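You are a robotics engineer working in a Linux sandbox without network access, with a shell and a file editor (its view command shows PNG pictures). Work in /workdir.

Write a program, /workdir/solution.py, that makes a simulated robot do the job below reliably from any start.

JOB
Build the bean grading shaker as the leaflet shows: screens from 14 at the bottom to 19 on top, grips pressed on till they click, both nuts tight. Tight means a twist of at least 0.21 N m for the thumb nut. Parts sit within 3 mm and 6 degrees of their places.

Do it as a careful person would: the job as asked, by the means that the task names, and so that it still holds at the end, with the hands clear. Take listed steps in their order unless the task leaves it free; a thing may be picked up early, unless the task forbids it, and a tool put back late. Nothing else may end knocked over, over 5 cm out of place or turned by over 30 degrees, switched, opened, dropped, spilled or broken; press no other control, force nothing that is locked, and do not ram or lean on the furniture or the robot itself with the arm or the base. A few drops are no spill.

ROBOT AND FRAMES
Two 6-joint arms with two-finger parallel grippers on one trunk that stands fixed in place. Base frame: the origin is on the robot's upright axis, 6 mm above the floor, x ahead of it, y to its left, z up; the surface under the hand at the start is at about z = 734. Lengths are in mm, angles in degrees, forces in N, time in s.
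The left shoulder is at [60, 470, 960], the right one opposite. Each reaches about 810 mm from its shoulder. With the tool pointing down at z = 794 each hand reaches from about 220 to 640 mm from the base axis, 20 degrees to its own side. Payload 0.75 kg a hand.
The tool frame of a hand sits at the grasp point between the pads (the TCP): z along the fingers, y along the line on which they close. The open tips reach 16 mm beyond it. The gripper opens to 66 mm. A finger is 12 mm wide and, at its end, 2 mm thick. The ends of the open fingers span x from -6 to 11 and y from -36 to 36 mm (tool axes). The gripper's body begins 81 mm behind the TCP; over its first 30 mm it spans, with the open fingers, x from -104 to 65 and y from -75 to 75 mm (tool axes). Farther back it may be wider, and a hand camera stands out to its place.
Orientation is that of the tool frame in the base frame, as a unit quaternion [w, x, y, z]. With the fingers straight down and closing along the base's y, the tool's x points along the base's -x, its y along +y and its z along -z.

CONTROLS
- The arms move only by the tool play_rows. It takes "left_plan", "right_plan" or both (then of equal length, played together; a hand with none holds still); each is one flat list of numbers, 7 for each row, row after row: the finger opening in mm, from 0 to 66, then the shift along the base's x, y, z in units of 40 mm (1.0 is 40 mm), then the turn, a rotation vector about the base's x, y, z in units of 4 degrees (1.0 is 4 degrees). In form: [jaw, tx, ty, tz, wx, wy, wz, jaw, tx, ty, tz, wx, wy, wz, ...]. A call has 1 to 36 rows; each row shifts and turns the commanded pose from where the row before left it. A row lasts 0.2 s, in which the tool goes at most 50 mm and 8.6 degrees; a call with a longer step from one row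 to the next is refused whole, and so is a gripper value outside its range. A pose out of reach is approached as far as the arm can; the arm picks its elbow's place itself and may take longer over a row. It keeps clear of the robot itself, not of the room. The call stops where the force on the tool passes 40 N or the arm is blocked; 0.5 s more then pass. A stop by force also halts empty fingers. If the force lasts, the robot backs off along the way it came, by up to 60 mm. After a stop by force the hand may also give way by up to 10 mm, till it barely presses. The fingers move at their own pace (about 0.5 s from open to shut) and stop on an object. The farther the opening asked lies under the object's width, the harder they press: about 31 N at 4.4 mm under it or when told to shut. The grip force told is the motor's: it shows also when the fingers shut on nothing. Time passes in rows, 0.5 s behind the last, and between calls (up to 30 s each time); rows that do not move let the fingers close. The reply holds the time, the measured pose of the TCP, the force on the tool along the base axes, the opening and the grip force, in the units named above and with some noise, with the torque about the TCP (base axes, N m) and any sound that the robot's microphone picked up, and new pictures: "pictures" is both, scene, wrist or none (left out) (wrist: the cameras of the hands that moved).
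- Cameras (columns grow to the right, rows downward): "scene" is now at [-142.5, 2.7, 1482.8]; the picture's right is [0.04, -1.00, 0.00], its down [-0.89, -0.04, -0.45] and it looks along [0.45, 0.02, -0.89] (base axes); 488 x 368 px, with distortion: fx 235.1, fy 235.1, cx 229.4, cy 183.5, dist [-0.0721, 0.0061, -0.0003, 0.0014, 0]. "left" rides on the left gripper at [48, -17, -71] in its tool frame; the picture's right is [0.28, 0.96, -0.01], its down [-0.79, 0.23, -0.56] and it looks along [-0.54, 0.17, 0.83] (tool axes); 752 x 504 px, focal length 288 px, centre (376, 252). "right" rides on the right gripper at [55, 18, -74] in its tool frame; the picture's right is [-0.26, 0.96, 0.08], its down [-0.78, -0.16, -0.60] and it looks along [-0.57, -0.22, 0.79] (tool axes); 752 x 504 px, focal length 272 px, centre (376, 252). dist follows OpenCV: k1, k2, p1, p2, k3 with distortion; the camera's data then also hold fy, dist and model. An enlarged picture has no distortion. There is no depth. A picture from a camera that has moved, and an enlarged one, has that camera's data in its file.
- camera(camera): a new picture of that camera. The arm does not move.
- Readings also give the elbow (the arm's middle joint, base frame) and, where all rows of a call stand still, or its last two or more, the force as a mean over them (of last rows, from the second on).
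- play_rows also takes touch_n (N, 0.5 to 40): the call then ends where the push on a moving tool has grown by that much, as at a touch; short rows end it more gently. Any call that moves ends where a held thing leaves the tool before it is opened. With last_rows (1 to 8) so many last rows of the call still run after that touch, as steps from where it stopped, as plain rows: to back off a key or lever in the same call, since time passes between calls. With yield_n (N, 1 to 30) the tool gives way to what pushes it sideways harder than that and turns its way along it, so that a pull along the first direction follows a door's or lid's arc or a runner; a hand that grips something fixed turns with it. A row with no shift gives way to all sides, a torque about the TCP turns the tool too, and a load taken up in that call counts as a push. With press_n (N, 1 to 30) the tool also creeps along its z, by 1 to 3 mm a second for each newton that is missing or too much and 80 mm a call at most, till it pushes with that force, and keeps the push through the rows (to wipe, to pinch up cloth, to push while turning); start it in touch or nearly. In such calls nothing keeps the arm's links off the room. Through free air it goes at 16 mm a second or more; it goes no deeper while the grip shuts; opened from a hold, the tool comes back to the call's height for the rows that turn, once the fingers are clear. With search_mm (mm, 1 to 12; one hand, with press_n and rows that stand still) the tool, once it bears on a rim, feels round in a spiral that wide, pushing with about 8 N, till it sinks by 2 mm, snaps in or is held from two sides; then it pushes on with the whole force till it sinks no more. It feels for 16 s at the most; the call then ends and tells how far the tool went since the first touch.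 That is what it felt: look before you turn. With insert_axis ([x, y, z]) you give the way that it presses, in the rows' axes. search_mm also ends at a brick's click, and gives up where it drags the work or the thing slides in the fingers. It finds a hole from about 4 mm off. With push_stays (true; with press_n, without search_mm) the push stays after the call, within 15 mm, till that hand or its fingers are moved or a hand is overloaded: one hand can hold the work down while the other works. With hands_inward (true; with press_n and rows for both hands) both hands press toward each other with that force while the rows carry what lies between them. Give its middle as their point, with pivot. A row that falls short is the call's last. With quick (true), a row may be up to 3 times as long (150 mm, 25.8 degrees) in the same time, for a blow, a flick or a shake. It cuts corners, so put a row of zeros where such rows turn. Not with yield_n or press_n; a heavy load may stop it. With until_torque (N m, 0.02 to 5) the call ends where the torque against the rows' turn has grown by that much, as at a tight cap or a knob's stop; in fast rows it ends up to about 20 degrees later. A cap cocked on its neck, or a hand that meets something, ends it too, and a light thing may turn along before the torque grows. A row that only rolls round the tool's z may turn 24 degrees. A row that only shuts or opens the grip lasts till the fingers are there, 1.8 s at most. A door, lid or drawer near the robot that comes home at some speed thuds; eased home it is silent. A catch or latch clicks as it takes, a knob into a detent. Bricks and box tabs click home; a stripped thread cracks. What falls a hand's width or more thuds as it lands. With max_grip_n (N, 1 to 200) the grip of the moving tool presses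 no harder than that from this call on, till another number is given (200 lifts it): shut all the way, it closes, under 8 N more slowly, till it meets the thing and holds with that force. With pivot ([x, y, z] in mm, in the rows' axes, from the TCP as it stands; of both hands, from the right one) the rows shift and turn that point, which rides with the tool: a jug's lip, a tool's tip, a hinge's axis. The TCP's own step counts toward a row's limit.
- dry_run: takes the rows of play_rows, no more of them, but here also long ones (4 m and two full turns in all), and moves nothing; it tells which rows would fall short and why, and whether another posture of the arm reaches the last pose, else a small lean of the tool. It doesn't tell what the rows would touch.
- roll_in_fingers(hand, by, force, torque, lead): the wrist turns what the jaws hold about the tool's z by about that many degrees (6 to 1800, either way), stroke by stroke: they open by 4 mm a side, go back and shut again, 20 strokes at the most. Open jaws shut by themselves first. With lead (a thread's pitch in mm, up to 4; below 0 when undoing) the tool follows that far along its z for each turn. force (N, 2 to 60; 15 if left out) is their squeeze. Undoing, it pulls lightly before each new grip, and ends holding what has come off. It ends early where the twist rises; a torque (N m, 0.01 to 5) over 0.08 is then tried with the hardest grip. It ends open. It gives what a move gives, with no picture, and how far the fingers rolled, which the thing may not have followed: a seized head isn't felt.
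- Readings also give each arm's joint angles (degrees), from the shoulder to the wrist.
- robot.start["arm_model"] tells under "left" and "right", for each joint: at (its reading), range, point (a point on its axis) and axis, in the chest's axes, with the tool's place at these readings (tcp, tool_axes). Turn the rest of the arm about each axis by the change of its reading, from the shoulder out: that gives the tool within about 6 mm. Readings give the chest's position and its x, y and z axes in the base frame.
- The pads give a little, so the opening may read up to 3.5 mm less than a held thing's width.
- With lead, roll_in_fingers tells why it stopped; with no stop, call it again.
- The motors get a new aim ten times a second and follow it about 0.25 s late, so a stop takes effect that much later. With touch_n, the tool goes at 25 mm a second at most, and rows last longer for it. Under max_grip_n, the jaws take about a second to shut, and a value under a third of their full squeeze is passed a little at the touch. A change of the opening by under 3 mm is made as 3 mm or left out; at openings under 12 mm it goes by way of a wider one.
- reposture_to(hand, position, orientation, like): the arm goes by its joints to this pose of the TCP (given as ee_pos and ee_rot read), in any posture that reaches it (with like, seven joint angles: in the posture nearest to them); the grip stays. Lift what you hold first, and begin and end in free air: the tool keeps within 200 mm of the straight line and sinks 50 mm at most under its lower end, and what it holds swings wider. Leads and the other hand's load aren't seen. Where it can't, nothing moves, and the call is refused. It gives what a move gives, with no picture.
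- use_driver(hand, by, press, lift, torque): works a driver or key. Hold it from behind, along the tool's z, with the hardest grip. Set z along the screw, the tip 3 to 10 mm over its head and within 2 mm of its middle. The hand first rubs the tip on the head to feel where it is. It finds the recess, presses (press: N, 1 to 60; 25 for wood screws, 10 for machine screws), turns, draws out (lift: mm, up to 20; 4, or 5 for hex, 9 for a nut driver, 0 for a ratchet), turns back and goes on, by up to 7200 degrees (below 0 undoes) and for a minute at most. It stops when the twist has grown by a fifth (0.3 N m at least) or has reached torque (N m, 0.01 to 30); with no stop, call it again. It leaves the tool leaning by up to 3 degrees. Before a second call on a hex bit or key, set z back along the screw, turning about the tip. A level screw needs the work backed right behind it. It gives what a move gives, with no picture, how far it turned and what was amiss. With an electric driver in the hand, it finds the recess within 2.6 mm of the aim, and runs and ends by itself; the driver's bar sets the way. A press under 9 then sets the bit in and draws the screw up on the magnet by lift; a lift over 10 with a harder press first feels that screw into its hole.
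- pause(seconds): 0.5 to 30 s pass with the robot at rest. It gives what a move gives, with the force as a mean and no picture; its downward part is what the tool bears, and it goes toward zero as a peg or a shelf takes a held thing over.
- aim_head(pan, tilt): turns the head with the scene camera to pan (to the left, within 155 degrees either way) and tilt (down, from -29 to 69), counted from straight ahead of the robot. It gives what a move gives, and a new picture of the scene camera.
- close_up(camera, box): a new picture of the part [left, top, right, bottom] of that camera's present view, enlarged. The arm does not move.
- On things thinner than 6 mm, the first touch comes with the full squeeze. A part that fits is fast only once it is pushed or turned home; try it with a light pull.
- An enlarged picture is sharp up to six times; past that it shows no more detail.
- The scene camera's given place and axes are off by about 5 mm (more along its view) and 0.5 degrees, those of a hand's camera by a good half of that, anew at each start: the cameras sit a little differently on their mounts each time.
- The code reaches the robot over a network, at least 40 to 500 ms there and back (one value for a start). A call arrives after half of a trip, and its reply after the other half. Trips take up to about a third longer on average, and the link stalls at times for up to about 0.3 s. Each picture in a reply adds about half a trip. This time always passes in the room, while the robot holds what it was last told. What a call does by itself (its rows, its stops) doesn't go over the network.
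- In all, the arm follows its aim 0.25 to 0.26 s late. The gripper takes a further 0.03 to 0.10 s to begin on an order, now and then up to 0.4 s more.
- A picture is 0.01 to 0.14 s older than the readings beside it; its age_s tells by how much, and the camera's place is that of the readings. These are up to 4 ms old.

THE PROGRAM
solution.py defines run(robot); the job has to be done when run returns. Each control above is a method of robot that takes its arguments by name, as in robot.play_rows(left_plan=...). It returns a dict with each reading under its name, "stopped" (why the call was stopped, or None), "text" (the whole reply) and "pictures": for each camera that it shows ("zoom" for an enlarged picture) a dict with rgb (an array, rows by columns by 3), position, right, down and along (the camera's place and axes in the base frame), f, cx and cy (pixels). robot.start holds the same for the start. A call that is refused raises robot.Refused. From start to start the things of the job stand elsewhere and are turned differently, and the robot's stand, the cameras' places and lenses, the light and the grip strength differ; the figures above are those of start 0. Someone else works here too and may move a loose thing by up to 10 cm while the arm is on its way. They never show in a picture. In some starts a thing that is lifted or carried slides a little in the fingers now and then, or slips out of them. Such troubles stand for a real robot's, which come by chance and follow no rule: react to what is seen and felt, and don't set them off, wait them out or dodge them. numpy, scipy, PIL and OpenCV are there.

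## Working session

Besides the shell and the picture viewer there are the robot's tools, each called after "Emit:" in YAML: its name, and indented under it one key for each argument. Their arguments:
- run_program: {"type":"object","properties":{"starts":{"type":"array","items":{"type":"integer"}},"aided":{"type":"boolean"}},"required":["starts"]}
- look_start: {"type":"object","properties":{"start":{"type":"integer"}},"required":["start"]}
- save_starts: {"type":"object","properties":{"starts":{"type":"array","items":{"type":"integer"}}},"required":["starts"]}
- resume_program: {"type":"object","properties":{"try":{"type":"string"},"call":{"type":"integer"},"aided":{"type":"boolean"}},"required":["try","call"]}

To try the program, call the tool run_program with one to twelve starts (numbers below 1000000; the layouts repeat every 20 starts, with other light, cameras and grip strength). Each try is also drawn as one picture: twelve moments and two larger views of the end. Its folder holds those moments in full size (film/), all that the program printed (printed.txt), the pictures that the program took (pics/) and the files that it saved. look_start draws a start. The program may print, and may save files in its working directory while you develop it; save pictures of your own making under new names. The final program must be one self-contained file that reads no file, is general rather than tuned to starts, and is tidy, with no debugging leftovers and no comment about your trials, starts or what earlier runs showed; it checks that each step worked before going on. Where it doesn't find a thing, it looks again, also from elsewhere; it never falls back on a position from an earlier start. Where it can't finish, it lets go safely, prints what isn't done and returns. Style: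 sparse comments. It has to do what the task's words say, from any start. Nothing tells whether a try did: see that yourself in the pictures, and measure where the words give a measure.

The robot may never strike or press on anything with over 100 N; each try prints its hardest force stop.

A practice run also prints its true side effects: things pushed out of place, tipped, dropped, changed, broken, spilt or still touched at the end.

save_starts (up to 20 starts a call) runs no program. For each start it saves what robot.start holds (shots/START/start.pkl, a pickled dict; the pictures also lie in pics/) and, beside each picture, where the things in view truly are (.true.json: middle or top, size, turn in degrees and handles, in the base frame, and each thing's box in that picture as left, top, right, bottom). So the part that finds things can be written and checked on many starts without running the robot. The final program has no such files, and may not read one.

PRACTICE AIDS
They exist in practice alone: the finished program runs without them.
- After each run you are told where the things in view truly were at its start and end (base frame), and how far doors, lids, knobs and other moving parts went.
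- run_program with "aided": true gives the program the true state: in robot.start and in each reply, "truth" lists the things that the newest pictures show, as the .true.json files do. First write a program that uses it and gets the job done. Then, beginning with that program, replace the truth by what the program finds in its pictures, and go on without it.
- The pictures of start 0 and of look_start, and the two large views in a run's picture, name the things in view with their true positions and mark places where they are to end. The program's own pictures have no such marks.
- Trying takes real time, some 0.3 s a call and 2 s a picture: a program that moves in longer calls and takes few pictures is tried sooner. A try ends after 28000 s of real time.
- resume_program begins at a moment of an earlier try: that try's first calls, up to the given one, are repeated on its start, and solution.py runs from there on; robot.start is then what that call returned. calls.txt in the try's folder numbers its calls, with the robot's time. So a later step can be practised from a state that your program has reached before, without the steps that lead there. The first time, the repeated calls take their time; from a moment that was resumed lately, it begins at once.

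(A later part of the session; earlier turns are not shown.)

```bash
cd /workdir && cat src/g_plan.py; cat mk.sh; cat exp/sum.sh; ls runs | tail -30
```

```text
# ---------------------------------------------------------------- planning

PAD, TIPS = np.array([2.5, 0, 10]), np.array([(-5, 0, 16), (11, 0, 16)])
HOVER, PLAY = 55, 9


class Seat(Frame):
    """Where a part belongs on the base, and how far it slides on before it gets there."""

    def __init__(self, base, name, x, z, top):
        super().__init__(pose(np.array([x, 0, z]) * base.scale), base, name=name)
        self.depth, self.part = (top - z) * base.scale, None
        self.caught = self.done = False

    def over(self, height, yaw=0.0):
        return self.T @ pose(height * Z, rz(yaw))

    def offset(self, part):
        return (part.p - self.p) * [1, 1, 0]

    def height(self, part):
        """How far the highest point of the part's foot is over the seat."""
        T = inv(self.T) @ part.T
        return T[2, 3] + np.hypot(T[2, 0] * part.points[:, 0].max(), T[2, 1] * part.radius) * .8

    def near(self, part):
        return self.name == part.name and norm(self.offset(part)) < 25 and part.p[2] > self.p[2] - 6

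    def bears(self, part):
        return self.near(part) and norm(self.offset(part)) < 3.5 and self.height(part) < self.depth - 2.5

    def approach(self, part):
        """Shifts from the seat that lead in: drums come from the front, between the rods."""
        if part.radius < 20:
            return [(self.depth + 32) * Z, (self.depth + 12) * Z]
        up = max(self.depth + 17, TABLE + 55 - self.p[2]) * Z
        return [up + 8 * Z - 85 * self.T[:3, 1], up - 35 * self.T[:3, 1], up]


def hold(kind, lean, offset=np.zeros(3)):
    R = ry(-rad(lean)) @ DOWN
    lowest = R[2] @ PAD - 9 if kind == 'grip' else (TIPS @ R[2]).min()
    if kind in ('screen', 'pan'):
        offset = offset + 6 * R[0, 2] * X + np.interp(abs(lean), [0, 24, 40, 56], [1, 4.5, 7.5, 10.5]) * Z
    return pose(offset - R @ PAD * [1, 1, 0] + (HOLDS[kind][1] - lowest) * Z, R)


def holds(part):
    """Tool poses in the part's frame, before any turn about its axis, each with its cost."""
    offsets = {'bar': np.outer([0, 20, -20, 38, -38], X)}.get(part.kind, [0 * X])
    if part.kind in ('screen', 'pan'):
        offsets = [side * (RIM - WALL / 2) * part.scale * Y for side in (1, -1)]
    tilt = deg(np.arccos(part.T[2, 2].clip(-1, 1)))
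    found = [((.6 * lean ** 2 + .4 * (abs(lean) - tilt) ** 2) / 2000 + abs(offset[0]) / 40, hold(part.kind, lean, offset))
             for lean in [*range(-136, 137, 8), -44, 44, 52, 60] for offset in offsets if abs(abs(lean) - tilt) < 66]
    return sorted(found, key=lambda item: item[0])


def pokes(part):
    """Tool poses with the shut fingertips on the part's top, each with its cost."""
    leans = [(lean, ry(-rad(lean)) @ DOWN) for lean in (0, 20, -20, 32, -32, 44, -44, 52, -52, 60)]
    return [(lean ** 2 / 1000, pose(part.height * Z - R @ [4 + 5 * np.sign(lean), 0, 16], R)) for lean, R in leans]


def turns(part):
    return rad([0, 180] if part.kind == 'bar' else np.arange(0, 360, 10))


def awkward(q):
    if q is None:
        return np.inf
    room = np.minimum((q - Q_MIN) / rad([20, 20, 48, 55, 25, 25]), (Q_MAX - q) / rad([20, 18, 20, 55, 25, 25]))
    return (1 - room).clip(0) ** 2 @ [3, 3, 8, 3, 3, 2]


def body_room(arm, q):
    """How far the hand stays from the robot's deck and from the feet of its arms."""
    x, y, z = apply(forward(arm.side, q), arm.corners).T
    r = np.hypot(x - 60, np.abs(y) - 470)
    return np.min(np.maximum([x - 175, r - 130, r - 100], [z - 865, z - 900, z - 1100]))


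def clearance(arm, q, jaw, points, load=None, floor=TABLE):
    """The least room round the hand, and round the fingers and their load, up to 40 mm."""
    T = arm.place(q)
    solids = [(T, s, 0) for s in arm.tool.shapes] + [(forearm_pose(T, q), s, 0) for s in arm.forearm.shapes]
    solids += [(shifted(T, sign * jaw / 2 * T[:3, 1]), f.shapes[0], 1) for f, sign in zip(arm.fingers, (-1, 1))]
    solids += [(T @ load[0], load[1], 1)] if load else []
    middles = np.array([apply(A, s.middle) for A, s, _ in solids])
    near = cdist(middles, points) < [[s.reach + 40] for _, s, _ in solids]
    room = [min(40, 3 * body_room(arm, q) - 5), 40]
    for (A, s, fine), close in zip(solids, near):
        if close.any():
            room[fine] = min(room[fine], s.distance((points[close] - A[:3, 3]) @ A[:3, :3]).min())
        if floor > TABLE or not fine:
            room[fine] = min(room[fine], (s.corners @ A[2, :3]).min() + A[2, 3] - floor)
    return room


def cheapest(arm, options, jaw, points, load=None, limit=np.inf):
    """Of several lists of tool poses, the cost and the number of the one that is easiest to go through."""
    best = (limit, None)
    first = [awkward(arm.solve(poses[-1])) for poses in options]
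    for i in np.argsort(first):
        if first[i] >= best[0]:
            break
        path = [arm.solve(T) for T in reversed(options[i])]
        strain, crowding = max(map(awkward, path)), 0
        if strain >= best[0] or np.ptp(path, axis=0).max() > 2.5:
            continue
        for q in path:
            if strain + crowding >= best[0]:
                break
            body, fine = clearance(arm, q, jaw, points, load)
            crowding = max(crowding, (max(0, 26 - min(body, 2.2 * fine)) / 9) ** 2 if body > 4 and fine > -1 else np.inf)
        if strain + crowding < best[0]:
            best = (strain + crowding, i)
    return best


class Planner(Cell):
    def obstacles(self, arm, *ignored):
        clouds = [apply(p.T, p.points) for p in self.parts if p not in ignored and p is not arm.held]
        return np.vstack(clouds + [self.clutter])

    def way_out(self, part):
        """Shifts that lead to a part where it lies, on the table or on the base."""
        for seat in self.seats:
            if seat.near(part):
                return [d + 20 * Z for d in seat.approach(part)]
        return [HOVER * Z]

    def picking(self, arm, part, G, limit=np.inf):
        """The cost of the best way to take hold like G, and G turned accordingly."""
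        turned = [pose(R=rz(a)) @ G for a in turns(part)]
        if abs(part.T[2, 2]) < .7:
            level = np.arctan2(part.T[2, 1], part.T[2, 0]) + np.arctan2(G[0, 1], G[1, 1])
            turned = [pose(R=rz(level + a)) @ G for a in (0, np.pi)]
        options = [[shifted(part.T @ H, d) for d in [*self.way_out(part), 0]] for H in turned]
        cost, i = cheapest(arm, options, part.width + PLAY, self.obstacles(arm, part), None, limit)
        return (np.inf, None) if i is None else (cost, turned[i])

    def placing(self, arm, part, G, seat, limit=np.inf):
        """The cost of the best way to the seat for a part held like G, and the part's yaw there."""
        beneath = [s.part for s in self.seats if s.part and abs(s.local[0, 3]) < 1]
        points = self.obstacles(arm, part, *beneath)
        points = points[(points[:, 2] > seat.p[2] + 12) | (self.base.footing(points) > 25)]
        bores = apply(seat.T, [-ROD_X * X * self.scale, ROD_X * X * self.scale] if part.kind == 'bar' else [0 * X])
        load = None if part.radius < 20 else (inv(G), part.hull)
        if part.kind != 'bar':
            points = points[cdist(points[:, :2], bores[:, :2]).min(1) > 8]
        twists = rad([0, 50] if part.kind == 'nut' else [0])
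        options = [[shifted(seat.over(0, yaw) @ G, d) for d in seat.approach(part)]
                   + [seat.over(0, yaw - a) @ G for a in twists] for yaw in turns(part)]
        cost, i = cheapest(arm, options, part.width + 12, points, load, limit)
        return (np.inf, None) if i is None else (cost, turns(part)[i])

    def plan(self, part, seat, variety=0):
        """The cost, the arm and the hold that bring a part to its seat best."""
        best = (np.inf, None, None)
        for (cost, G), arm in product(holds(part), self.arms):
            cost += self.rng.uniform(0, variety)
            pick, H = self.picking(arm, part, G, (best[0] - cost) / .6)
            if H is not None:
                cost += .6 * pick
                cost += self.placing(arm, part, G, seat, best[0] - cost)[0]
                best = min(best, (cost, arm, H), key=lambda item: item[0])
        return best

    def touching(self, part, seat, options):
        """The cost, the arm and the best of the given tool poses at a part on its seat, in the seat's frame."""
        best = (np.inf, None, None)
        for (cost, G), arm in product(options, self.arms):
            strain, yaw = self.placing(arm, part, G, seat, best[0] - cost)
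            if yaw is not None:
                best = (cost + strain, arm, pose(R=rz(yaw)) @ G)
        return best

    def sweep(self, nut, seat):
        """The arm, the hold and the clockwise run of yaws with which a nut on its rod is best turned."""
        points = self.obstacles(self.arms[0], nut)
        points, runs = points[norm((points - seat.p)[:, :2], axis=1) > 13], []
        for arm, lean in product(self.arms, (0, 16, 24, 32, 40, 48, -32, -48)):
            G, yaws, last = hold('nut', lean), [], None
            for yaw in rad(np.arange(720, 0, -10)):
                T = seat.over(4, yaw) @ G
                q = arm.solve(T) if cheapest(arm, [[T]], nut.width + 14, points)[0] < 2.5 else None
                yaws = yaws[-15:] + [yaw] if q is not None and last is not None and norm(q - last) < 1 else [yaw]
                runs.append((len(yaws) - abs(lean) / 5 - awkward(q), arm, G, yaws))
                last = q
        return max(runs, key=lambda run: run[0])[1:]

    def nudging(self, lid, seat):
        """The arm, a tool pose beside the lid's rim and the direction from which the lid is best pushed to the middle."""
        points = self.obstacles(self.arms[0], *[p for p in self.shaker() if p.kind in ('screen', 'lid')])
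        leans = (0, 20, -20, 36, -36, 50, -50, -68)
        turned = [rz(rad(yaw)) @ ry(rad(lean)) @ DOWN for yaw in range(0, 360, 15) for lean in leans]
        best = (np.inf, None, None, None)
        for angle, arm in product((0, 15, -15, 30, -30, 45, -45, 60, -60), self.arms):
            side = rz(rad(angle)) @ unit(seat.offset(lid))
            rim = lid.p + lid.radius * side + 2 * Z
            options = [[pose(rim + shift - R @ [3, 0, 16], R) for shift in (45 * side + 30 * Z, 16 * side, 2 * side)]
                       for R in turned if R[:, 2] @ side < .05]
            cost, i = cheapest(arm, options, 0, points, None, best[0] - (angle / 25) ** 2)
            if i is not None:
                best = (cost + (angle / 25) ** 2, arm, options[i][1], side)
        return best[1:]

    def free_places(self, part, count, margin=14):
        """Some poses in which the part could be laid on bare table."""
        spots = self.rng.permutation(table_spots(14, left=440))
        rests = [part.resting(84 * (part.kind == 'grip'), yaw) for yaw in self.rng.uniform(0, 360, 40)]
        poses = [shifted(rests[i % 40], spot) for i, spot in enumerate(spots)]
        free = np.ones(len(spots), bool)
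        for x in np.array([-1, 0, 1]) * (part.points[:, 0].max() - part.radius):
            P = spots + x * np.array(poses)[:, :3, 0]
            gaps = [p.footing(P) - 6 for p in self.parts if p is not part] + [KDTree(self.uneven).query(P)[0]]
            free &= np.min(gaps, 0) > max(part.radius, 25) + margin
        return [poses[i] for i in np.flatnonzero(free)[:count]]

    def relay(self, part, seat, limit, hemmed=None):
        """The arm, the hold and a free place by way of which a part gets to its seat within a cost, freeing `hemmed`."""
        def few(costs):
            ranked = sorted(costs, key=lambda item: item[0])
            return [item for arm in self.arms for item in [c for c in ranked if c[1] is arm and c[0] < limit][:5]]

        def easiest(ways, limit):
            best = (np.inf, None, None)
            for cost, arm, G in ways:
                cost += .6 * self.picking(arm, part, G, (min(limit, best[0]) - cost) / .6)[0]
                best = min(best, (cost, arm, G), key=lambda item: item[0])
            return best

        start, best = part.T, None
        firsts = [(arm, self.picking(arm, part, G)) for (_, G), arm in product(holds(part), self.arms)]
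        firsts = few([(.6 * cost + 1.5 * (1 + (start @ G)[2, 2]), arm, G) for arm, (cost, G) in firsts if G is not None])
        count = (220 if part.kind in ('grip', 'bar') else 35) * (3 if limit > 15 else 1)
        places = self.free_places(part, 900, -1) if hemmed else self.free_places(part, count)
        part.T = part.resting(84 * (part.kind == 'grip'), 0)
        lasts = few([(cost + self.placing(arm, part, G, seat)[0], arm, G)
                     for (cost, G), arm in product(holds(part), self.arms)])
        for part.T in places:
            cost = easiest(lasts, limit)[0] + gap(start, part.T)[0] / 400
            first, arm, G = easiest(firsts, limit - cost)
            if hemmed and cost + first < limit:
                cost += self.access(hemmed, limit)
            if cost + first < limit:
                limit, best = cost + first, (arm, G, part.T)
        part.T = start
        return best

    def access(self, part, limit, without=None):
        """The least cost of picking a part up where it lies, up to a limit."""
        parts, self.parts = self.parts, [p for p in self.parts if not p.rides_on(without)]
        for (_, G), arm in product(holds(part), self.arms):
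            limit = min(limit, self.picking(arm, part, G, limit)[0])
        self.parts = parts
        return limit

    def hindrances(self, part):
        """A part's neighbours, those first without which it would be easiest to pick up."""
        gaps = {p: p.footing(part.middle[None])[0] for p in self.parts if p is not part and p.parent is None}
        return sorted([p for p in gaps if gaps[p] < 180], key=lambda p: self.access(part, 30, p) + gaps[p] / 25)

    def towing(self, part, seat):
        """The arm, a grip's seat, the hold and the shift with which the shaker is best drawn out of a part's way."""
        start, best = self.base.T, (25, None)
        others = [apply(inv(start) @ p.T, p.points) for p in self.parts if not p.rides_on(self.base)]
        others = np.vstack([apply(inv(start), self.uneven[self.base.footing(self.uneven) > 45]) * [1, 1.5, 0], *others])
        for handle in [s for s in self.seats if s.name == 'grip' and s.done]:
            for length in range(60, 211, 30):
                shift = length * np.sign(handle.local[0, 3]) * start[:3, 0]
                if self.base.shapes[0].distance(others - shift @ start[:3, :3]).min() < 8:
                    break
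                self.base.T = shifted(start, shift)
                cost, self.base.T = self.plan(part, seat)[0] + length / 100 + abs(self.base.p[1]) / 20, start
                points = self.obstacles(self.arms[0], *self.shaker())
                for (strain, G), arm in product(holds(handle.part), self.arms):
                    first, H = self.picking(arm, handle.part, G, best[0] - cost - strain)
                    if H is not None:
                        way = [shifted(handle.T @ H, share * shift) for share in np.linspace(0, 1, 6)]
                        total = cost + strain + first + cheapest(arm, [way], handle.part.width + 14, points)[0]
                        best = min(best, (total, (arm, handle, H, shift)), key=lambda item: item[0])
        self.base.T = start
        return best[1]

    def route(self, arm, goal):
        """Joint waypoints that lead round everything on the table."""
        points, load = self.obstacles(arm), arm.held and (arm.held.local, arm.held.hull)
        lever = np.array([520, 480, 380, 170, 220, 130])

        def room(q):
            return min(clearance(arm, q, max(arm.jaw, arm.width), points, load, TABLE + 25))

        ends = [(q, room(q) - 3) for q in (arm.q, goal)]

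        def clear(q):
            return room(q) >= min(22, *[least + .12 * norm((q - end) * lever) for end, least in ends])

        def passable(a, b):
            steps = np.linspace(a, b, int(norm((b - a) * lever) / 22) + 3)[1:-1]
            return all(clear(q) for q in self.rng.permutation(steps))

        if passable(arm.q, goal):
            return [goal]
        exits = [arm.solve(shifted(T, length * unit(way))) for T in (arm.place(arm.q), arm.place(goal))
                 for way in (Z, -X, arm.sign * Y, -T[:3, 2], arm.sign * Y - X) for length in (50, 120, 240)]
        exits = [q for q in exits if q is not None and clear(q)]
        for count in (120, 400, 800):
            samples = arm.q + self.rng.uniform(-.3, 1.3, (count, 1)).clip(0, 1) * (goal - arm.q)
            samples += self.rng.normal(size=(count, 6)) * self.rng.uniform(.3, 1.2, (count, 1)) * rad(22)
            free = exits + [q for q in samples if allowed(q, 6) and room(q) > 24]
            nodes = np.array([arm.q, goal] + [q for q in free if min(chain(arm.side, q)[1][0], arm.place(q)[0, 3]) > 190])
            length, tested = cdist(nodes * lever, nodes * lever) + 60, set()
            for _ in range(700):
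                total, before = dijkstra(length, indices=1, return_predecessors=True)
                if total[0] > 1e5:
                    break
                path = [0]
                while path[-1] != 1:
                    path.append(before[path[-1]])
                for i, j in zip(path, path[1:]):
                    if (i, j) not in tested and not passable(nodes[i], nodes[j]):
                        length[i, j] = length[j, i] = 1e6
                        break
                    tested.add((i, j))
                else:
                    return list(nodes[path[1:]])
        raise Trouble(f'the {arm.side} arm finds no free way')

    def travel(self, arm, T):
        arm.trim = np.eye(4)
        goal = arm.solve(T, 0)
        if goal is None:
            raise Trouble('a pose is out of reach')
        arm.follow(self.route(arm, goal), 22 if arm.held else 32)


def seats_on(base):
    """The places of all parts, in the order of the leaflet."""
    stack = [row[1] for row in KIT[:7]] + ['lid']
    rows = [('grip', x, BOARD + .8, PIN_TOP) for x in (-PIN_X, PIN_X)]
    rows += [(name, 0, 17.4 + 27 * level, 25 + 27 * level) for level, name in enumerate(stack)]
    rows += [('clamp bar', 0, ROD_STEP + .6, ROD_TOP)]
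    rows += [(name, x, z, ROD_TOP) for name, z in (('buffer', 251.6), ('thumb nut', 267.1)) for x in (-ROD_X, ROD_X)]
    return [Seat(base, *row) for row in rows]
cat src/*.py exp/dev.py exp/trace.py exp/$1.py > solution.py && python3 -m py_compile solution.py
for d in "$@"; do echo "== $d"; grep -E "STEP|TROUBLE|PICK|NOTE|REFUSED|REVIEW|SITS False|SWEEP|SURVEY|END|Error" $d/log.txt | grep -v "heard: snap" | sed -E 's/^(#[0-9]+) STEP ([0-9]+).*/|\2\1/; s/^#[0-9]+ PICK \[[^]]*\] //; s/NOTE play_rows //' | cut -c1-120 | uniq | head -70 | tr '\n' ' '; echo; done
031_start43
031_start44
031_start45
032_start32
033_start32
034_start60
034_start61
034_start62
034_start67
034_start68
034_start71
035_start43
035_start44
035_start60
035_start71
036_start32
036_start39
036_start44
036_start46
036_start60
036_start71
037_start44
038_start44
039_start44
040_start52
040_start60
040_start63
040_start64
040_start70
040_start75
```

```bash
cd /workdir && grep -n "" runs/040_start75/log.txt | awk -F'[:# ]' '$3>=1040 && $3<=1130' | cut -c1-260 | head -90
```

```text
591:#1040  push 4 miss [-0.4 0.1 -0.8][-0.1 0.1 0] F [-13 9 -0] t6 -0.12 w 25.2
592:#1041  push 4 miss [-0.2 0.3 -1.1][-0.1 0.1 0] F [-15 12 0] t6 0.13 w 25.2
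593:#1043  stroke 6 wary [0 0 0 0 0 0] 0.13 [-1 -1]~[-0.7 0.4]
594:#1045 see 0.98 tool [0.7 0.5 -0.4][0.1 0.2 0.1] part [-0.1 0 -0.3][0 -0.3 0] base [-0.5 -0.2] SEAT [-0.1 0 2.6] [-0.3 0] [428 17 1013] yaw 126.0 tilt 0
595:#1046  settle 1 [0.3 -0.2 0.4][0 0.1 0.2] q [-63 33 56 36 75 -69] b 0.3
596:#1047  shut 26.3 5.6
597:#1048  shut 25.5 31.1
598:#1049  push 4 miss [0.2 0.5 -0.2][-0.1 0.1 0.2] F [9 -16 7] t6 -0.04 w 25.5
599:#1050  push 4 miss [0.1 0.5 -0.4][0 0.1 0.1] F [7 -10 5] t6 -0.04 w 25.5
600:#1051  push 4 miss [0.4 0.6 -0.4][0.3 0.1 0.1] F [0 -0 7] t6 -0.12 w 25.5
601:#1052  push 4 miss [0.4 0.8 -0.8][0.2 0.2 -0.1] F [-9 8 1] t6 -0.11 w 25.5
602:#1053  push 4 miss [0.8 0.8 -0.8][-0.2 0.1 0] F [-13 11 0] t6 -0.06 w 25.5
603:#1054  push 4 miss [0.9 0.5 -0.8][0 0.1 0.4] F [-16 12 -0] t6 0.05 w 25.5
604:#1056  stroke 6 wary [0 0 0 0 0 0] 0.05 [-1 0]~[-0.8 0.4]
605:#1057 see 1.00 tool [-0.1 0 0.1][-0.1 0 0] part [-0.1 0 -0.3][0 -0.2 0] base [0 0] SEAT [-0.1 0 2.3] [-0.2 0] [428 17 1013] yaw 18.0 tilt 0
606:#1059  settle 2 [-0.3 0.2 -3.7][0.3 0.3 -0.1] q [-63 33 57 36 74 -69] b 0.2
607:#1060  shut 25.2 9.5
608:#1061  shut 24.8 32.1
609:#1062  push 4 miss [0.2 0.1 -0.4][0 -0.1 0.2] F [11 -18 6] t6 0.06 w 24.8
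610:#1063  push 4 miss [-0.3 0.3 -0.4][0.2 0.1 0.1] F [12 -19 6] t6 -0.15 w 24.8
611:#1064  push 4 miss [-0.5 0.2 -1.0][0.2 0.1 -0.1] F [8 -9 10] t6 -0.07 w 24.8
612:#1065  push 4 miss [-0.6 0.1 -0.9][0.2 0 -0.1] F [-12 10 -0] t6 -0.12 w 24.8
613:#1066  push 4 miss [-0.3 -0.1 -0.9][0.2 0 -0.2] F [-13 11 -0] t6 -0.04 w 24.8
614:#1067  push 4 miss [-0.4 -0.1 -1.0][0.1 0 0.2] F [-15 10 -0] t6 0.05 w 24.8
615:#1069  stroke 6 wary [0 0 0 0 0 0] 0.06 [-1 0]~[-0.7 0.4]
616:#1070 see 0.99 tool [0.4 0.2 0.2][0 0 0.1] part [0 0 -0.3][0.1 -0.2 0] base [-0.2 0] SEAT [0 0 1.9] [-0.2 -0.1] [427 17 1013] yaw -92.0 tilt 0
617:#1071  shut 25.9 8.7
618:#1072  shut 25.2 32.0
619:#1073  push 4 miss [-0.4 0.5 -0.1][-0.1 0.1 -0.1] F [9 -16 5] t6 0.03 w 25.2
620:#1074  push 4 miss [-0.2 0.5 -0.1][0.2 0.3 0.2] F [11 -18 6] t6 0.00 w 25.2
621:#1075 NOTE play_rows ['stopped in row 1 (left hand): the held thing left the tool; the commanded pose is now the measured one'] [0.0, [416.3, 20.1, 1038.7]]
622:#1075 TROUBLE stopped in row 1 (left hand): the held thing left the tool; the comman <play<follow<stroke<screw<mount
623:#1076  shut 0.0 23.5
624:#1085   base [-16.8 -12.7 0] 0.90
625:#1085 REVIEW gone [] new [] base [-16.8 -12.7 0]
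626:#1085 SWEEP l 32 11
627:#1088 see 0.97 tool [-0.4 0.6 0][-0.3 -0.6 -0.1] part [-0.3 0.3 0.5][0 0.4 0] base [0.7 0.1] SEAT [-0.4 0.3 2.5] [0.2 -0.2] [425 7 1013] yaw -65.0 tilt 0
628:#1091 see 0.98 tool [0.2 -0.1 0.6][-0.1 -0.1 0] part [-0.2 0.3 -0.4][0 -0.1 0] base [-0.1 0] SEAT [-0.2 0.3 2.1] [-0.1 0] [425 7 1013] yaw -65.0 tilt 0
629:#1092  settle 1 [-0.4 0.9 0.2][0 -0.1 -0.3] q [-61 38 45 26 82 -61] b 0.3
630:#1093  shut 25.9 5.2
631:#1094  shut 25.2 32.0
632:#1095  push 4 miss [-0.5 -0.1 -0.2][0.3 0.3 0.3] F [13 -22 6] t6 0.00 w 25.2
633:#1096  push 4 miss [-0.8 0.4 -0.5][0.3 0 -0.2] F [13 -20 7] t6 -0.12 w 25.2
634:#1097  push 4 miss [-0.6 0.6 -0.6][0.3 -0.1 -0.2] F [-7 7 -1] t6 -0.11 w 25.2
635:#1098  push 4 miss [-0.7 1.0 -1.0][0.3 0 -0.4] F [-10 9 -0] t6 -0.08 w 24.8
636:#1100  stroke 5 wary [0 0 0 -0.4] 0.00 [-3 0]~[-2.7 1.0]
637:#1103 see 0.96 tool [0 0 -1.1][0.1 0.1 -0.1] part [-0.1 0.2 -0.3][0.1 -0.3 0] base [0 0] SEAT [-0.1 0.2 1.7] [-0.3 -0.1] [425 7 1012] yaw -151.0 tilt 0
638:#1104  settle 1 [0.3 -0.2 0.9][0 0 -0.1] q [-60 35 50 25 76 -55] b 0.3
639:#1105  shut 25.9 6.5
640:#1106  shut 25.5 30.7
641:#1107  push 4 miss [-0.1 0 0][0 0.3 -0.1] F [13 -22 8] t6 -0.02 w 25.5
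642:#1108  push 4 miss [-0.3 0 -0.2][0.2 0.1 -0.1] F [13 -21 7] t6 -0.09 w 25.5
643:#1109  push 4 miss [-0.5 0 -0.2][0.3 0.2 0] F [13 -20 7] t6 -0.09 w 25.5
644:#1110  push 4 miss [-0.4 -0.1 -0.5][0.2 0 0] F [13 -19 6] t6 -0.11 w 25.2
645:#1112  stroke 4 TEST [0 0 0 -0.3] -0.02 [-3 0]~[-2.8 1.1]
646:#1114 see 0.95 tool [-0.2 0.1 0.2][0.1 0 0.1] part [-0.1 0.2 0.1][0 -0.1 0] base [0.1 0] SEAT [-0.1 0.2 1.8] [-0.1 0] [425 7 1012] yaw 178.0 tilt 0
647:#1115  shut 26.3 6.1
648:#1116  shut 25.5 31.9
649:#1117  push 4 miss [-0.4 0 0][0.2 0.1 0.2] F [13 -19 8] t6 -0.05 w 25.5
650:#1118  push 4 miss [-0.6 0.2 -0.3][0.3 0.4 -0.1] F [12 -19 7] t6 -0.09 w 25.5
651:#1119  push 4 miss [-0.6 0.1 -0.5][0.3 0.2 -0.3] F [-11 11 0] t6 -0.13 w 25.5
652:#1120  push 4 miss [-0.7 0.1 -0.5][0.2 0 0] F [-11 10 0] t6 -0.11 w 25.5
653:#1121  push 4 miss [-0.9 0.3 -0.8][-0.1 0 -0.2] F [-16 12 0] t6 -0.12 w 25.2
654:#1123  stroke 5 wary [0 0 0 0 -0.3] -0.05 [-3 0]~[-2.9 1.1]
655:#1126 see 0.99 tool [0.3 0 -0.4][-0.3 0.2 -0.1] part [-0.1 0.3 -0.4][0.1 -0.2 0] base [-0.2 -0.2] SEAT [-0.1 0.3 1.4] [-0.2 -0.1] [425 7 1012] yaw 76.0 tilt 0
656:#1127  shut 25.9 5.5
657:#1128  shut 25.2 30.8
658:#1129  push 4 miss [0 -0.1 -0.1][0.1 0.3 -0.1] F [14 -23 8] t6 -0.02 w 25.2
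659:#1130  push 4 miss [-0.3 0.3 -0.2][0.1 0.3 0.2] F [14 -22 8] t6 -0.05 w 25.2
```

```bash
cd /workdir && cat exp/trace.py | head -220; cat exp/full.py
```

```text
import builtins
LOG=open('log.txt','w'); BRIEF=[]
def log(*a): builtins.print(*a,file=LOG,flush=True)
def f1(v,n=1): return ('['+' '.join(f'{x:.{n}f}' for x in np.ravel(v))+']').replace('-0.0 ','0 ').replace('0.0 ','0 ') if n!=1 else '['+' '.join('0' if abs(x)<.05 else f'{x:.1f}' for x in np.ravel(v))+']'
TRUTH=[]; LIMIT=11000
def true(name,p):
    ts=sorted([t for t in TRUTH if name in t['name']],key=lambda t:norm(np.array(t['centre'])-p))
    return f"{f1(ts[0]['centre'],0)} yaw {ts[0]['yaw']} tilt {ts[0]['tilt']}" if ts else '?'
class Spy:
    def __init__(s,r,n=0): s.r=r; s.n=n; s.start=r.start; s.Refused=r.Refused; s.t=0; s.pics=0
    def __getattr__(s,k):
        if k.startswith('__'): raise AttributeError(k)
        def f(**kw):
            if time.time()-T00>LIMIT: raise SystemExit('dev time limit')
            try: out=getattr(s.r,k)(**kw)
            except s.Refused as e: log('REFUSED',k,e); raise
            s.n+=1; s.t=out.get('time',s.t); s.pics+=len(out.get('pictures',()))
            if out.get('truth') and out.get('pictures'): TRUTH[:]=out['truth']
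            e=[l for l in extra(out) if not l.startswith(('Picture','picture','done','Done','ok','stops so far'))] if k not in('camera','close_up') else []
            if e and 'torque grew' not in e[0] or len(e)>1: log(f'#{s.n} NOTE {k}',[x[:170] for x in e],*([[out.get(a+b) for b in ('_gripper_width','_ee_pos')] for a in SHOULDER if a+'_plan' in kw] if out['stopped'] else []))
            return out
        return f
J=[None]; T00=time.time(); VIEWS=[]
def wrap_(cls,name,after=None,before=None):
    old=getattr(cls,name)
    def new(self,*a,**k):
        if before: before(self,*a,**k)
        out=old(self,*a,**k)
        if after: after(self,out,*a,**k)
        return out
    setattr(cls,name,new)
def stamp(): return f'#{J[0].robot.n}'
def rel(A,B): return f1(B[:3,3]-A[:3,3])+f1(deg(rotvec(B[:3,:3]@A[:3,:3].T)))
def t_init(s,*a):
    Exception.__init__(s,*a); 'torque grew' in str(a[0]) or log(stamp(),'TROUBLE',str(a[0])[:70],'<'+'<'.join([f.name for f in traceback.extract_stack()[::-1] if f.name not in('new','t_init')][:5]))
Trouble.__init__=t_init
def gc0(c):
    import sys
    if sys.exc_info()[1] and not isinstance(sys.exc_info()[1],Trouble): log('TROUBLE ERROR',traceback.format_exc())
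wrap_(Job,'get_clear',None,gc0)
wrap_(Cell,'__init__',None,lambda c,r:(J.__setitem__(0,c),setattr(c,'robot',r)))
wrap_(Cell,'hand_view',lambda c,v,*a,**k:VIEWS.append(v)); wrap_(Cell,'enlarge',lambda c,v,*a,**k:VIEWS.append(v))
PRE={}
def at_seat(c,part):
    seats=[s for s in c.seats if s.name==part.name and norm((s.p-part.p)[:2])<30]
    return ['SEAT',f1(part.p-seats[0].p),f1(deg(part.T[:2,2]))] if seats else []
def dump(c,part,arm=None):
    ims=[cv2.resize(draw(v,c.parts,c.parts,1,6),(int(v.size[0]*504/v.size[1]),504)) for v in VIEWS]
    if not ims: return
    cv2.imwrite(f'o{c.robot.n:04d}.jpg',np.hstack(ims),[1,90])
    pickle.dump(dict(scale=c.scale,pre=PRE,parts=[(p.kind,p.name,p.colour,p.T) for p in c.parts],i=c.parts.index(part),links=[(l.T,[s.corners for s in l.shapes]) for l in c.links],side=arm and arm.side,q=arm and arm.q,
        views=[(cv2.imencode('.png',v.rgb)[1],v.f,v.centre,v.T) for v in VIEWS]),open(f'o{c.robot.n:04d}.pkl','wb'))
def m0(c,arm,part,*a,**k): VIEWS.clear(); PRE.update(tool=arm.tool.T,part=part.local,base=c.base.T,world=[(p.kind,p.name,p.colour,p.T) for p in c.parts])
def m1(c,out,arm,part,*a,**k):
    P0=PRE['part'] if part.parent is None else part.parent.T@PRE['part']
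    log(stamp(),f'see {out:.2f} tool',rel(PRE['tool'],arm.tool.T),'part',rel(P0,part.T),'base',f1((c.base.p-PRE['base'][:3,3])[:2]),*at_seat(c,part),true('nut',part.middle) if part.kind=='nut' and TRUTH else '')
    if out<.9 or len(VIEWS)>1: dump(c,part,arm)
wrap_(Cell,'measure',m1,m0)
def si1(c,out,part,seat):
    log(stamp(),'SITS',out,*at_seat(c,part),[round(support([(v,part)],c.parts,1.8)[0],2).item() for v in VIEWS if support([(v,part)],c.parts,1.8)[1]],true('',part.middle)); dump(c,part)
wrap_(Job,'sits',si1,lambda *a:VIEWS.clear())
wrap_(Cell,'overview',lambda c,v:PRE.update(ov=None) or OV.__setitem__(0,v)); OV=[None]
def r1(c,out,*a):
    new=[(p.name,f1(p.p,0),round(deg(np.arccos(p.T[2,2].clip(-1,1))))) for p in c.parts if p not in RV]; gone=[p.name for p in RV if p not in c.parts]; VIEWS.clear()
    if new or gone or norm(c.base.p-PRE['b'])>1:
        log(stamp(),'REVIEW gone',gone,'new',new,'base',f1(c.base.p-PRE['b'])); cv2.imwrite(f'r{c.robot.n:04d}.jpg',draw(OV[0],c.parts,c.parts,1,5),[1,92])
RV=[]
wrap_(Cell,'review',r1,lambda c,v:RV.__setitem__(slice(None),c.parts))
wrap_(Cell,'follow_base',lambda c,o,v:log(stamp(),'  base',f1(c.base.p-PRE['b']),'%.2f'%support([(v,p) for p in c.shaker()],c.parts,1.8)[0]),lambda c,v:PRE.update(b=c.base.p))
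def shear():
    g=lambda n:np.array([t['centre'] for t in TRUTH if n in t['name']] or [[np.nan]*3])[0]
    return f1((g('lid')-g('bar'))[:2],0)+'~'+f1(J[0].seats[9].offset(J[0].seats[9].part)[:2])
wrap_(Arm,'stroke',lambda a,o,ax,ps,j,w:log(stamp(),' stroke',len(ps),'wary' if w else 'TEST',f1(o[0]),'%.2f'%o[1],shear()))
wrap_(Planner,'nudging',lambda c,o,*a:log(stamp(),'NOTE nudge',shear(),o[0] and (o[0].side[0],lean_of(o[1]),f1(o[2][:2]))))
wrap_(Job,'straighten',lambda c,o:log(stamp(),'NOTE straight',o,shear()))
def f_after(a,out,path,pace=25,free=True,push=0,**k):
    if not free: log(stamp(),' push',push,'miss',rel(a.place(path[-1]),a.tool.T),'F',f1(a.force,0),f't6 {a.moment@a.tool.T[:3,2]/a.tool.T[2,2]:.2f}','w',a.width)
wrap_(Arm,'follow',f_after)
def s0(a,*x,**k): PRE['n']=a.robot.n
def s1(a,out,T,within=1,*x,**k):
    if within<1.3 and a.robot.n>PRE['n']: log(stamp(),' settle',a.robot.n-PRE['n'],rel(T,a.tool.T),'q',f1(deg(a.q),0),f'b {abs(deg(a.bias)).max():.1f}')
wrap_(Arm,'settle',s1,s0)
wrap_(Arm,'grip',lambda a,o,w,*k: w==0 and log(stamp(),' shut',a.width,a.reply[a.side+'_finger_force']))
def lean_of(G): return f'{deg(np.arccos(-G[2,2]))*np.sign(-G[2,0]):.0f}'
wrap_(Job,'pick',None,lambda c,a,p,G,*x:log(stamp(),'PICK',f1(p.p[:2],0),a.side[0],lean_of(G)+'aside'*bool(p.radius<20 and abs(inv(G)[1,3])>5)))
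wrap_(Planner,'sweep',lambda c,o,*a:log(stamp(),'SWEEP',o[0].side[0],lean_of(o[1]),len(o[2])))
def save(c,seat):
    log(stamp(),'STEP',c.seats.index(seat),seat.name,f'(t{c.robot.t:.0f} w{time.time()-T00:.0f} mem {__import__("resource").getrusage(0).ru_maxrss>>10} base {f1(c.base.p[:2])})')
    v=c.first[0]
    pickle.dump(dict(n=c.robot.n,scale=c.scale,parts=[(p.kind,p.name,p.colour,p.T,p.parent is not None) for p in c.parts],seats=[c.parts.index(s.part) if s.part else -1 for s in c.seats],head=c.head.T,whole=dict(c.whole),clutter=(c.clutter,c.uneven),
        first=(cv2.imencode('.jpg',v.rgb,[1,97])[1],v.f,v.centre,c.first[1]),
        arms=[dict(aim=a.aim,error=a.error,jaw=a.jaw,bias=a.bias,mount=a.mount,reply={k:v for k,v in a.reply.items() if k!='pictures'},sightings=[(q,v.T,C) for q,v,C in a.sightings]) for a in c.arms],start=dict(c.robot.start)),open(f'step{c.seats.index(seat)}.pkl','wb'))
wrap_(Job,'mount',None,save)
def restore(robot,path):
    d=pickle.load(open(path,'rb'))
    class Fake:
        start=d['start']; Refused=KeyError
        def reposture_to(s,**k): return s.start
    c=Job(Fake()); c.robot=Spy(robot or Fake(),d['n']); c.robot.start=d['start']; c.scale=d['scale']; c.head=Frame(d['head']); c.whole=d['whole']; c.clutter,c.uneven=d['clutter']
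    c.parts=[Part(k,n,col,c.scale,T) for k,n,col,T,_ in d['parts']]; c.base=[p for p in c.parts if p.kind=='base'][0]; c.seats=seats_on(c.base)
    if 'first' in d:
        im,f,ce,pl=d['first']; c.first=(View(dict(rgb=cv2.imdecode(im,1),f=f,cx=ce[0]+.5,cy=ce[1]+.5),c.head),pl)
    for s,i in zip(c.seats,d['seats']):
        if i>=0: s.part=c.parts[i]; s.part.attach(c.base); s.done=True
    for a,e in zip(c.arms,d['arms']):
        a.robot=c.robot; a.aim,a.error,a.jaw,a.bias=e['aim'],e['error'],e['jaw'],e['bias']; a.sightings=[(q,Frame(T),C) for q,T,C in e['sightings']]; a.calibrate(); a.read(e['reply'])
    return c
def sv1(c,out):
    log(stamp(),'SURVEY',len(c.parts),f'scale {c.scale:.4f}',[len(a.sightings) for a in c.arms]); cv2.imwrite('survey.jpg',draw(c.first[0],c.parts,c.parts,1,5),[1,92])
wrap_(Job,'survey',sv1)

def sway():
    c=J[0]; view,first=c.enlarge(c.seats[10].p,170),c.base.T
    fit([(view,s.part) for s in c.seats[10:13]],[c.base.sliding(3,0)],c.parts); p=c.base.p; c.base.T=first; VIEWS.pop()
    return p[:2]
SW=[]
def g0(a,w,sq=200):
    names=[f.name for f in traceback.extract_stack()]
    if 'screw' not in names or not SWAY: return
    if sq==7: SW[:]=[sway()]
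    else: SW.append(sway())
    if w: log(stamp(),' sway',f1(SW[1]-SW[0]),f1(SW[2]-SW[0]))
wrap_(Arm,'grip',None,g0); SWAY=False
wrap_(Job,'tow',lambda c,o,a,s,G,sh:log(stamp(),'NOTE towed',f1(c.base.p)),lambda c,a,s,G,sh:log(stamp(),'NOTE tow',a.side,f1(c.base.p),f1(sh)))
wrap_(Job,'lay_aside',None,lambda c,p,a,G,T:log(stamp(),'NOTE aside',p.name,f1(T[:2,3],0)))
_run=run
def run(robot):
    _run(Spy(robot)); c=J[0]
    log(stamp(),'END',sum(bool(s.part) for s in c.seats),f'(t{c.robot.t:.0f} w{time.time()-T00:.0f})')
    if c.base: cv2.imwrite('end.jpg',c.enlarge(c.base.middle,330).rgb[...,::-1])
```

```bash
cd /workdir && for d in runs/03[1-9]_* runs/040_*; do [ -f $d/log.txt ] && { echo -n "$d: "; grep -E "NOTE (straight|nudge)" $d/log.txt | sed -E 's/^#[0-9]+ NOTE //; s/None //; s/straight/S/' | cut -c1-40 | tr '\n' ';'; echo; }; done; cat src/c_parts.py | head -140
```

```text
runs/031_start32: S True [-2 0]~[0.5 0];nudge [-1 4]~[0.7 4.2] ('r', '-36', '[-0;nudge [1 2]~[2.6 2.2] None;nudge [1 2]~[2.7 2.1] None;nudge [1 2]~[2.8 2.1] None;S False [1 2]~[2.7 2.1];nudge [1 2]~[2.9 2.1] None;nudge [1 2]~[3.0 2.0] None;nudge [1 2]~[3.1 2.0] None;nudge [1 2]~[3.1 2.0] None;S False [1 2]~[3.0 2.0];
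runs/031_start33: nudge [2 1]~[2.0 0.9] ('l', '-50', '[0.8;S True [0 -1]~[0 -0.7];S True [-1 0]~[-0.1 -0.6];S True [0 -1]~[-0.2 -0.6];
runs/031_start38: S True [1 1]~[1.5 0.1];S True [1 1]~[0.9 0.4];S True [-1 1]~[-0.1 0.4];
runs/031_start43: S True [0 -1]~[-0.2 -0.5];S True [-2 -1]~[-0.6 -0.4];S True [-1 -1]~[-0.6 -0.4];
runs/031_start44: S True [0 0]~[0.6 -0.6];S True [-1 0]~[-0.9 -0.5];S True [-1 0]~[-0.9 -0.5];
runs/031_start45: S True [1 -1]~[1.4 -0.4];S True [1 -1]~[0.9 -0.2];S True [1 0]~[1.1 -0.3];
runs/032_start32: 
runs/033_start32: 
runs/035_start43: 
runs/035_start44: 
runs/035_start60: 
runs/035_start71: 
runs/036_start32: 
runs/036_start39: 
runs/036_start44: 
runs/036_start46: 
runs/036_start60: 
runs/036_start71: 
runs/037_start44: 
runs/038_start44: 
runs/039_start44: 
runs/040_start52: S [1 -1]~[0.7 -0.3];S [1 -1]~[0.4 -0.4];nudge [1 -1]~[1.8 -0.6] ('l', '68', '[0.;S [0 -1]~[1.1 -0.8];S [0 -1]~[1.3 -0.8];S [-1 -1]~[0.8 -0.7];
runs/040_start60: S [0 0]~[1.6 0.5];S [1 0]~[1.5 0.5];S [0 0]~[1.5 0.5];S [0 0]~[1.5 0.7];S [1 1]~[1.6 0.7];
runs/040_start63: 
runs/040_start64: S [0 1]~[0.8 0.7];S [0 1]~[0.7 0.7];S [0 1]~[0.6 0.7];S [0 2]~[1.2 0.6];S [0 2]~[1.1 0.7];
runs/040_start70: S [1 0]~[0.9 0.1];S [1 1]~[0.9 0.1];S [1 0]~[0.9 0.1];S [1 0]~[1.0 0.2];S [1 0]~[1.1 0];
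runs/040_start75: nudge [2 1]~[2.3 1.0] ('l', '68', '[0.9 ;S [0 0]~[0.2 0.3];S [0 0]~[0.2 0.3];S [0 0]~[0.1 0.3];S [-1 0]~[-0.4 0.3];S [-3 -1]~[-1.7 0.4];


# ---------------------------------------------------------------- the kit and the hand

ROD_X, ROD_TOP, ROD_STEP, PIN_X, PIN_TOP, BOARD = 65.6, 278.8, 238.0, 100.2, 37.6, 15.9
RIM, WALL, DRUM, SPIGOT = 47.9, 2.2, 34.7, 7.2
PROFILES = {
    'screen': [(0, 0, 0), (43, 0, 0), (45, SPIGOT, 0), (RIM, SPIGOT, 1), (RIM, DRUM, 1), (RIM - WALL, DRUM, 1),
               (RIM - WALL, 9.4, 1), (0, 9.4, 0)],
    'pan': [(0, 0, 0), (43, 0, 0), (45, SPIGOT, 0), (RIM, SPIGOT, 1), (RIM, DRUM, 1), (46.1, DRUM, 1),
            (46.1, 8.3, 0), (0, 8.3, 0)],
    'lid': [(0, 0, 0), (43, 0, 0), (45, SPIGOT, 0), (RIM, SPIGOT, 0), (RIM, 10.4, 1), (11.1, 10.4, 1),
            (11.1, 30.2, 1), (0, 30.2, 0)],
    'buffer': [(3.9, 0, 0), (10.45, 0, 1), (10.45, 14.8, 1), (3.9, 14.8, 1), (3.9, 0, 0)],
    'nut': [(3.7, 0, 0), (13.35, 0, 1), (13.35, 14.9, 1), (3.7, 14.9, 1), (3.7, 0, 0)],
    'grip': [(0, 20, 0), (4.8, 20, 0), (4.8, 0, 1), (12.5, 0, 1), (12.5, 24, 0), (15.5, 29, 0), (15.5, 43, 0),
             (12, 48, 1), (0, 48, 0)],
    'ring': [(48.4, BOARD, 0), (48.4, 25, 1), (45.6, 25, 1), (45.6, BOARD, 0)],
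    'rod': [(6.65, BOARD, 0), (6.65, ROD_STEP, 1), (3.6, ROD_STEP, 1), (3.6, ROD_TOP - .9, 0), (2.7, ROD_TOP, 1),
            (0, ROD_TOP, 0)],
    'pin': [(4.75, BOARD, 0), (4.75, PIN_TOP - 2.4, 0), (3.3, PIN_TOP, 1), (0, PIN_TOP, 0)],
    'hole': [(4.3, 13, 1), (4.3, 0, 0)]}


def shapes_of(kind, scale):
    def lathe(name, x=0.0):
        return Lathe(np.array(PROFILES[name]) * [scale, scale, 1], x * scale)

    def slab(x, y, z):
        return box(*np.array([(-x, x), (-y, y), (0, z)]) * scale, BOX_LINES)

    if kind == 'bar':
        return [slab(81.7, 12.55, 13), lathe('hole', -ROD_X), lathe('hole', ROD_X)]
    if kind == 'base':
        return [slab(120.2, 59.2, BOARD), lathe('ring'), lathe('rod', -ROD_X), lathe('rod', ROD_X),
                lathe('pin', -PIN_X), lathe('pin', PIN_X)]
    return [lathe(kind)]


KIT = [('pan', 'catch pan', 'pale'), ('screen', 'screen 14', 'blue'), ('screen', 'screen 15', 'red'),
       ('screen', 'screen 16', 'yellow'), ('screen', 'screen 17', 'green'), ('screen', 'screen 18', 'dark'),
       ('screen', 'screen 19', 'pale'), ('base', 'base', 'wood'), ('lid', 'lid', 'pale'), ('bar', 'clamp bar', 'pale'),
       ('grip', 'grip', 'dark'), ('grip', 'grip', 'dark'), ('buffer', 'buffer', 'red'), ('buffer', 'buffer', 'red'),
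       ('nut', 'thumb nut', 'yellow'), ('nut', 'thumb nut', 'yellow')]
LOOSE_FITS = ('pan', 'screen', 'lid', 'bar')
TABLE = 738.0  # The work frame is laid through the table top; each arm's place in it is measured.


def rings(*rows):
    a = np.linspace(0, 2 * np.pi, 24, endpoint=False)
    return np.vstack([np.c_[r * np.cos(a), r * np.sin(a), z + 0 * a] for r, z in rows])


# Points that show a part's own colour, and points that are much darker.
SKINS = {
    'pan': (rings((48, 14), (48, 30), (45.4, 18), (45.4, 29)), None),
    'screen': (rings((48, 14), (48, 30), (45.4, 18), (45.4, 29)), None),
    'base': (rings((20, 16), (35, 16), (55, 16)), None),
    'lid': (rings((28, 10.5), (40, 10.5)), rings((6, 30.3))),
    'bar': (np.array([(x, y, 13.1) for x in range(-50, 51, 10) for y in (-6, 6)]), None),
    'grip': (rings((12.6, 7), (12.6, 17), (15.6, 34), (15.6, 41), (8, 48.1)), None),
    'buffer': (rings((7.5, 14.9), (10.5, 8)), rings((1.5, 14.9))),
    'nut': (rings((9, 15), (13.4, 8)), rings((1.5, 15)))}


# The width between the pads, and how high over a part's foot the fingertips stay.
HOLDS = {'pan': (WALL, 14), 'screen': (WALL, 14), 'lid': (22.2, 13.5), 'bar': (25.1, 2), 'grip': (31, 26),
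         'buffer': (20.9, 2.5), 'nut': (26.7, 2.5)}


class Part(Frame):
    def __init__(self, kind, name, colour, scale, T):
        super().__init__(T)
        self.kind, self.name, self.colour = kind, name, colour
        self.sure = {'nut': .75, 'buffer': .75, 'base': .45, 'bar': .55}.get(kind, .6)
        self.squeeze = 5 if kind == 'buffer' else 200  # A hard grip pinches the rubber's bore shut.
        self.hold, self.turned = None, 0.0
        self.resize(scale)

    def resize(self, scale):
        self.scale, self.shapes = scale, shapes_of(self.kind, scale)
        self.points = np.vstack([s.cloud(6) for s in self.shapes])
        self.height = self.points[:, 2].max()
        self.radius = np.abs(self.points[:, 1]).max()
        self.width = HOLDS.get(self.kind, (0,))[0] * scale
        self.hull = self.shapes[0] if self.kind == 'bar' else prism(self.radius, (0, self.height))

    @property
    def middle(self):
        return apply(self.T, Z * self.height / 2)

    def footing(self, spots):
        """How far spots on the table lie outside the part's outline."""
        d = (spots - self.middle) * [1, 1, 0]
        half = self.points[:, 0].max() - self.radius
        return norm(d - np.outer(np.clip(d @ self.T[:3, 0], -half, half), self.T[:3, 0]), axis=1) - self.radius

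    def resting(self, tilt, yaw):
        """The pose in which it lies on a top at height 0, with its middle over the origin."""
        R = rz(rad(yaw)) @ rot(X * rad(tilt))
        middle = R[:, 2] * self.height / 2
        return pose([-middle[0], -middle[1], -(self.points @ R[2]).min()], R)

    def rests(self, fallen=False):
        if self.kind == 'base':
            return [self.resting(0, yaw) for yaw in range(-135, -44, 3)]
        if self.kind == 'bar':
            tilts, raised = ((0, 90), 3) if fallen else ((0,), 5)
            return [shifted(self.resting(tilt, yaw), raised * Z) for tilt in tilts for yaw in range(-180, 0, 4)]
        if self.kind == 'grip':
            return [self.resting(0, 0), self.resting(180, 0)] + [self.resting(84, yaw) for yaw in range(0, 360, 15)]
        if self.kind in ('nut', 'buffer') and fallen:
            return [self.resting(0, 0)] + [self.resting(90, yaw) for yaw in range(-170, 0, 20)]
        return [self.resting(0, 0)]

    def sliding(self, mm, degrees):
        """Its freedom on the table; the bar may also lean on its ribs."""
        lean = self.kind == 'bar'
        return Free(self, [mm, mm, lean * min(mm, 4)], [lean * degrees, lean * degrees, degrees], pose(self.middle))


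def finger(sign):
    rows = [(16, -4, 10.5, -.3, 2.5), (-30, -19, 19, 3.8, 23), (-50, -27, 28, 5.8, 27), (-72, -20, 20, 8, 27)]
    return Hull([(x, sign * y, z) for z, x0, x1, y0, y1 in rows for x in (x0, x1) for y in (y0, y1)])


def prism(radius, zs):
    a = np.arange(12) * np.pi / 6
    return Hull([(x, y, z) for x, y in 1.02 * radius * np.c_[np.cos(a), np.sin(a)] for z in zs])


def hand_body(mount):
    lens = apply(mount, box((-14, 14), (-14, 14), (-24, -1)).corners)
    arm = [(x, mount[1, 3] + y, -108) for x in (20, 60) for y in (-12, 12)]
    motor = [(x, y, z) for x, z in ((20, -94), (20, -143), (-104, -94), (-120, -111), (-120, -143)) for y in (-25, 25)]
    return [box((-22, 22), (-77, 77), (-95, -72)), box((-36, 33), (-77, 77), (-103, -93)),
            Hull(motor), prism(45, (-235, -140)), Hull(np.vstack([lens, arm]))]
```

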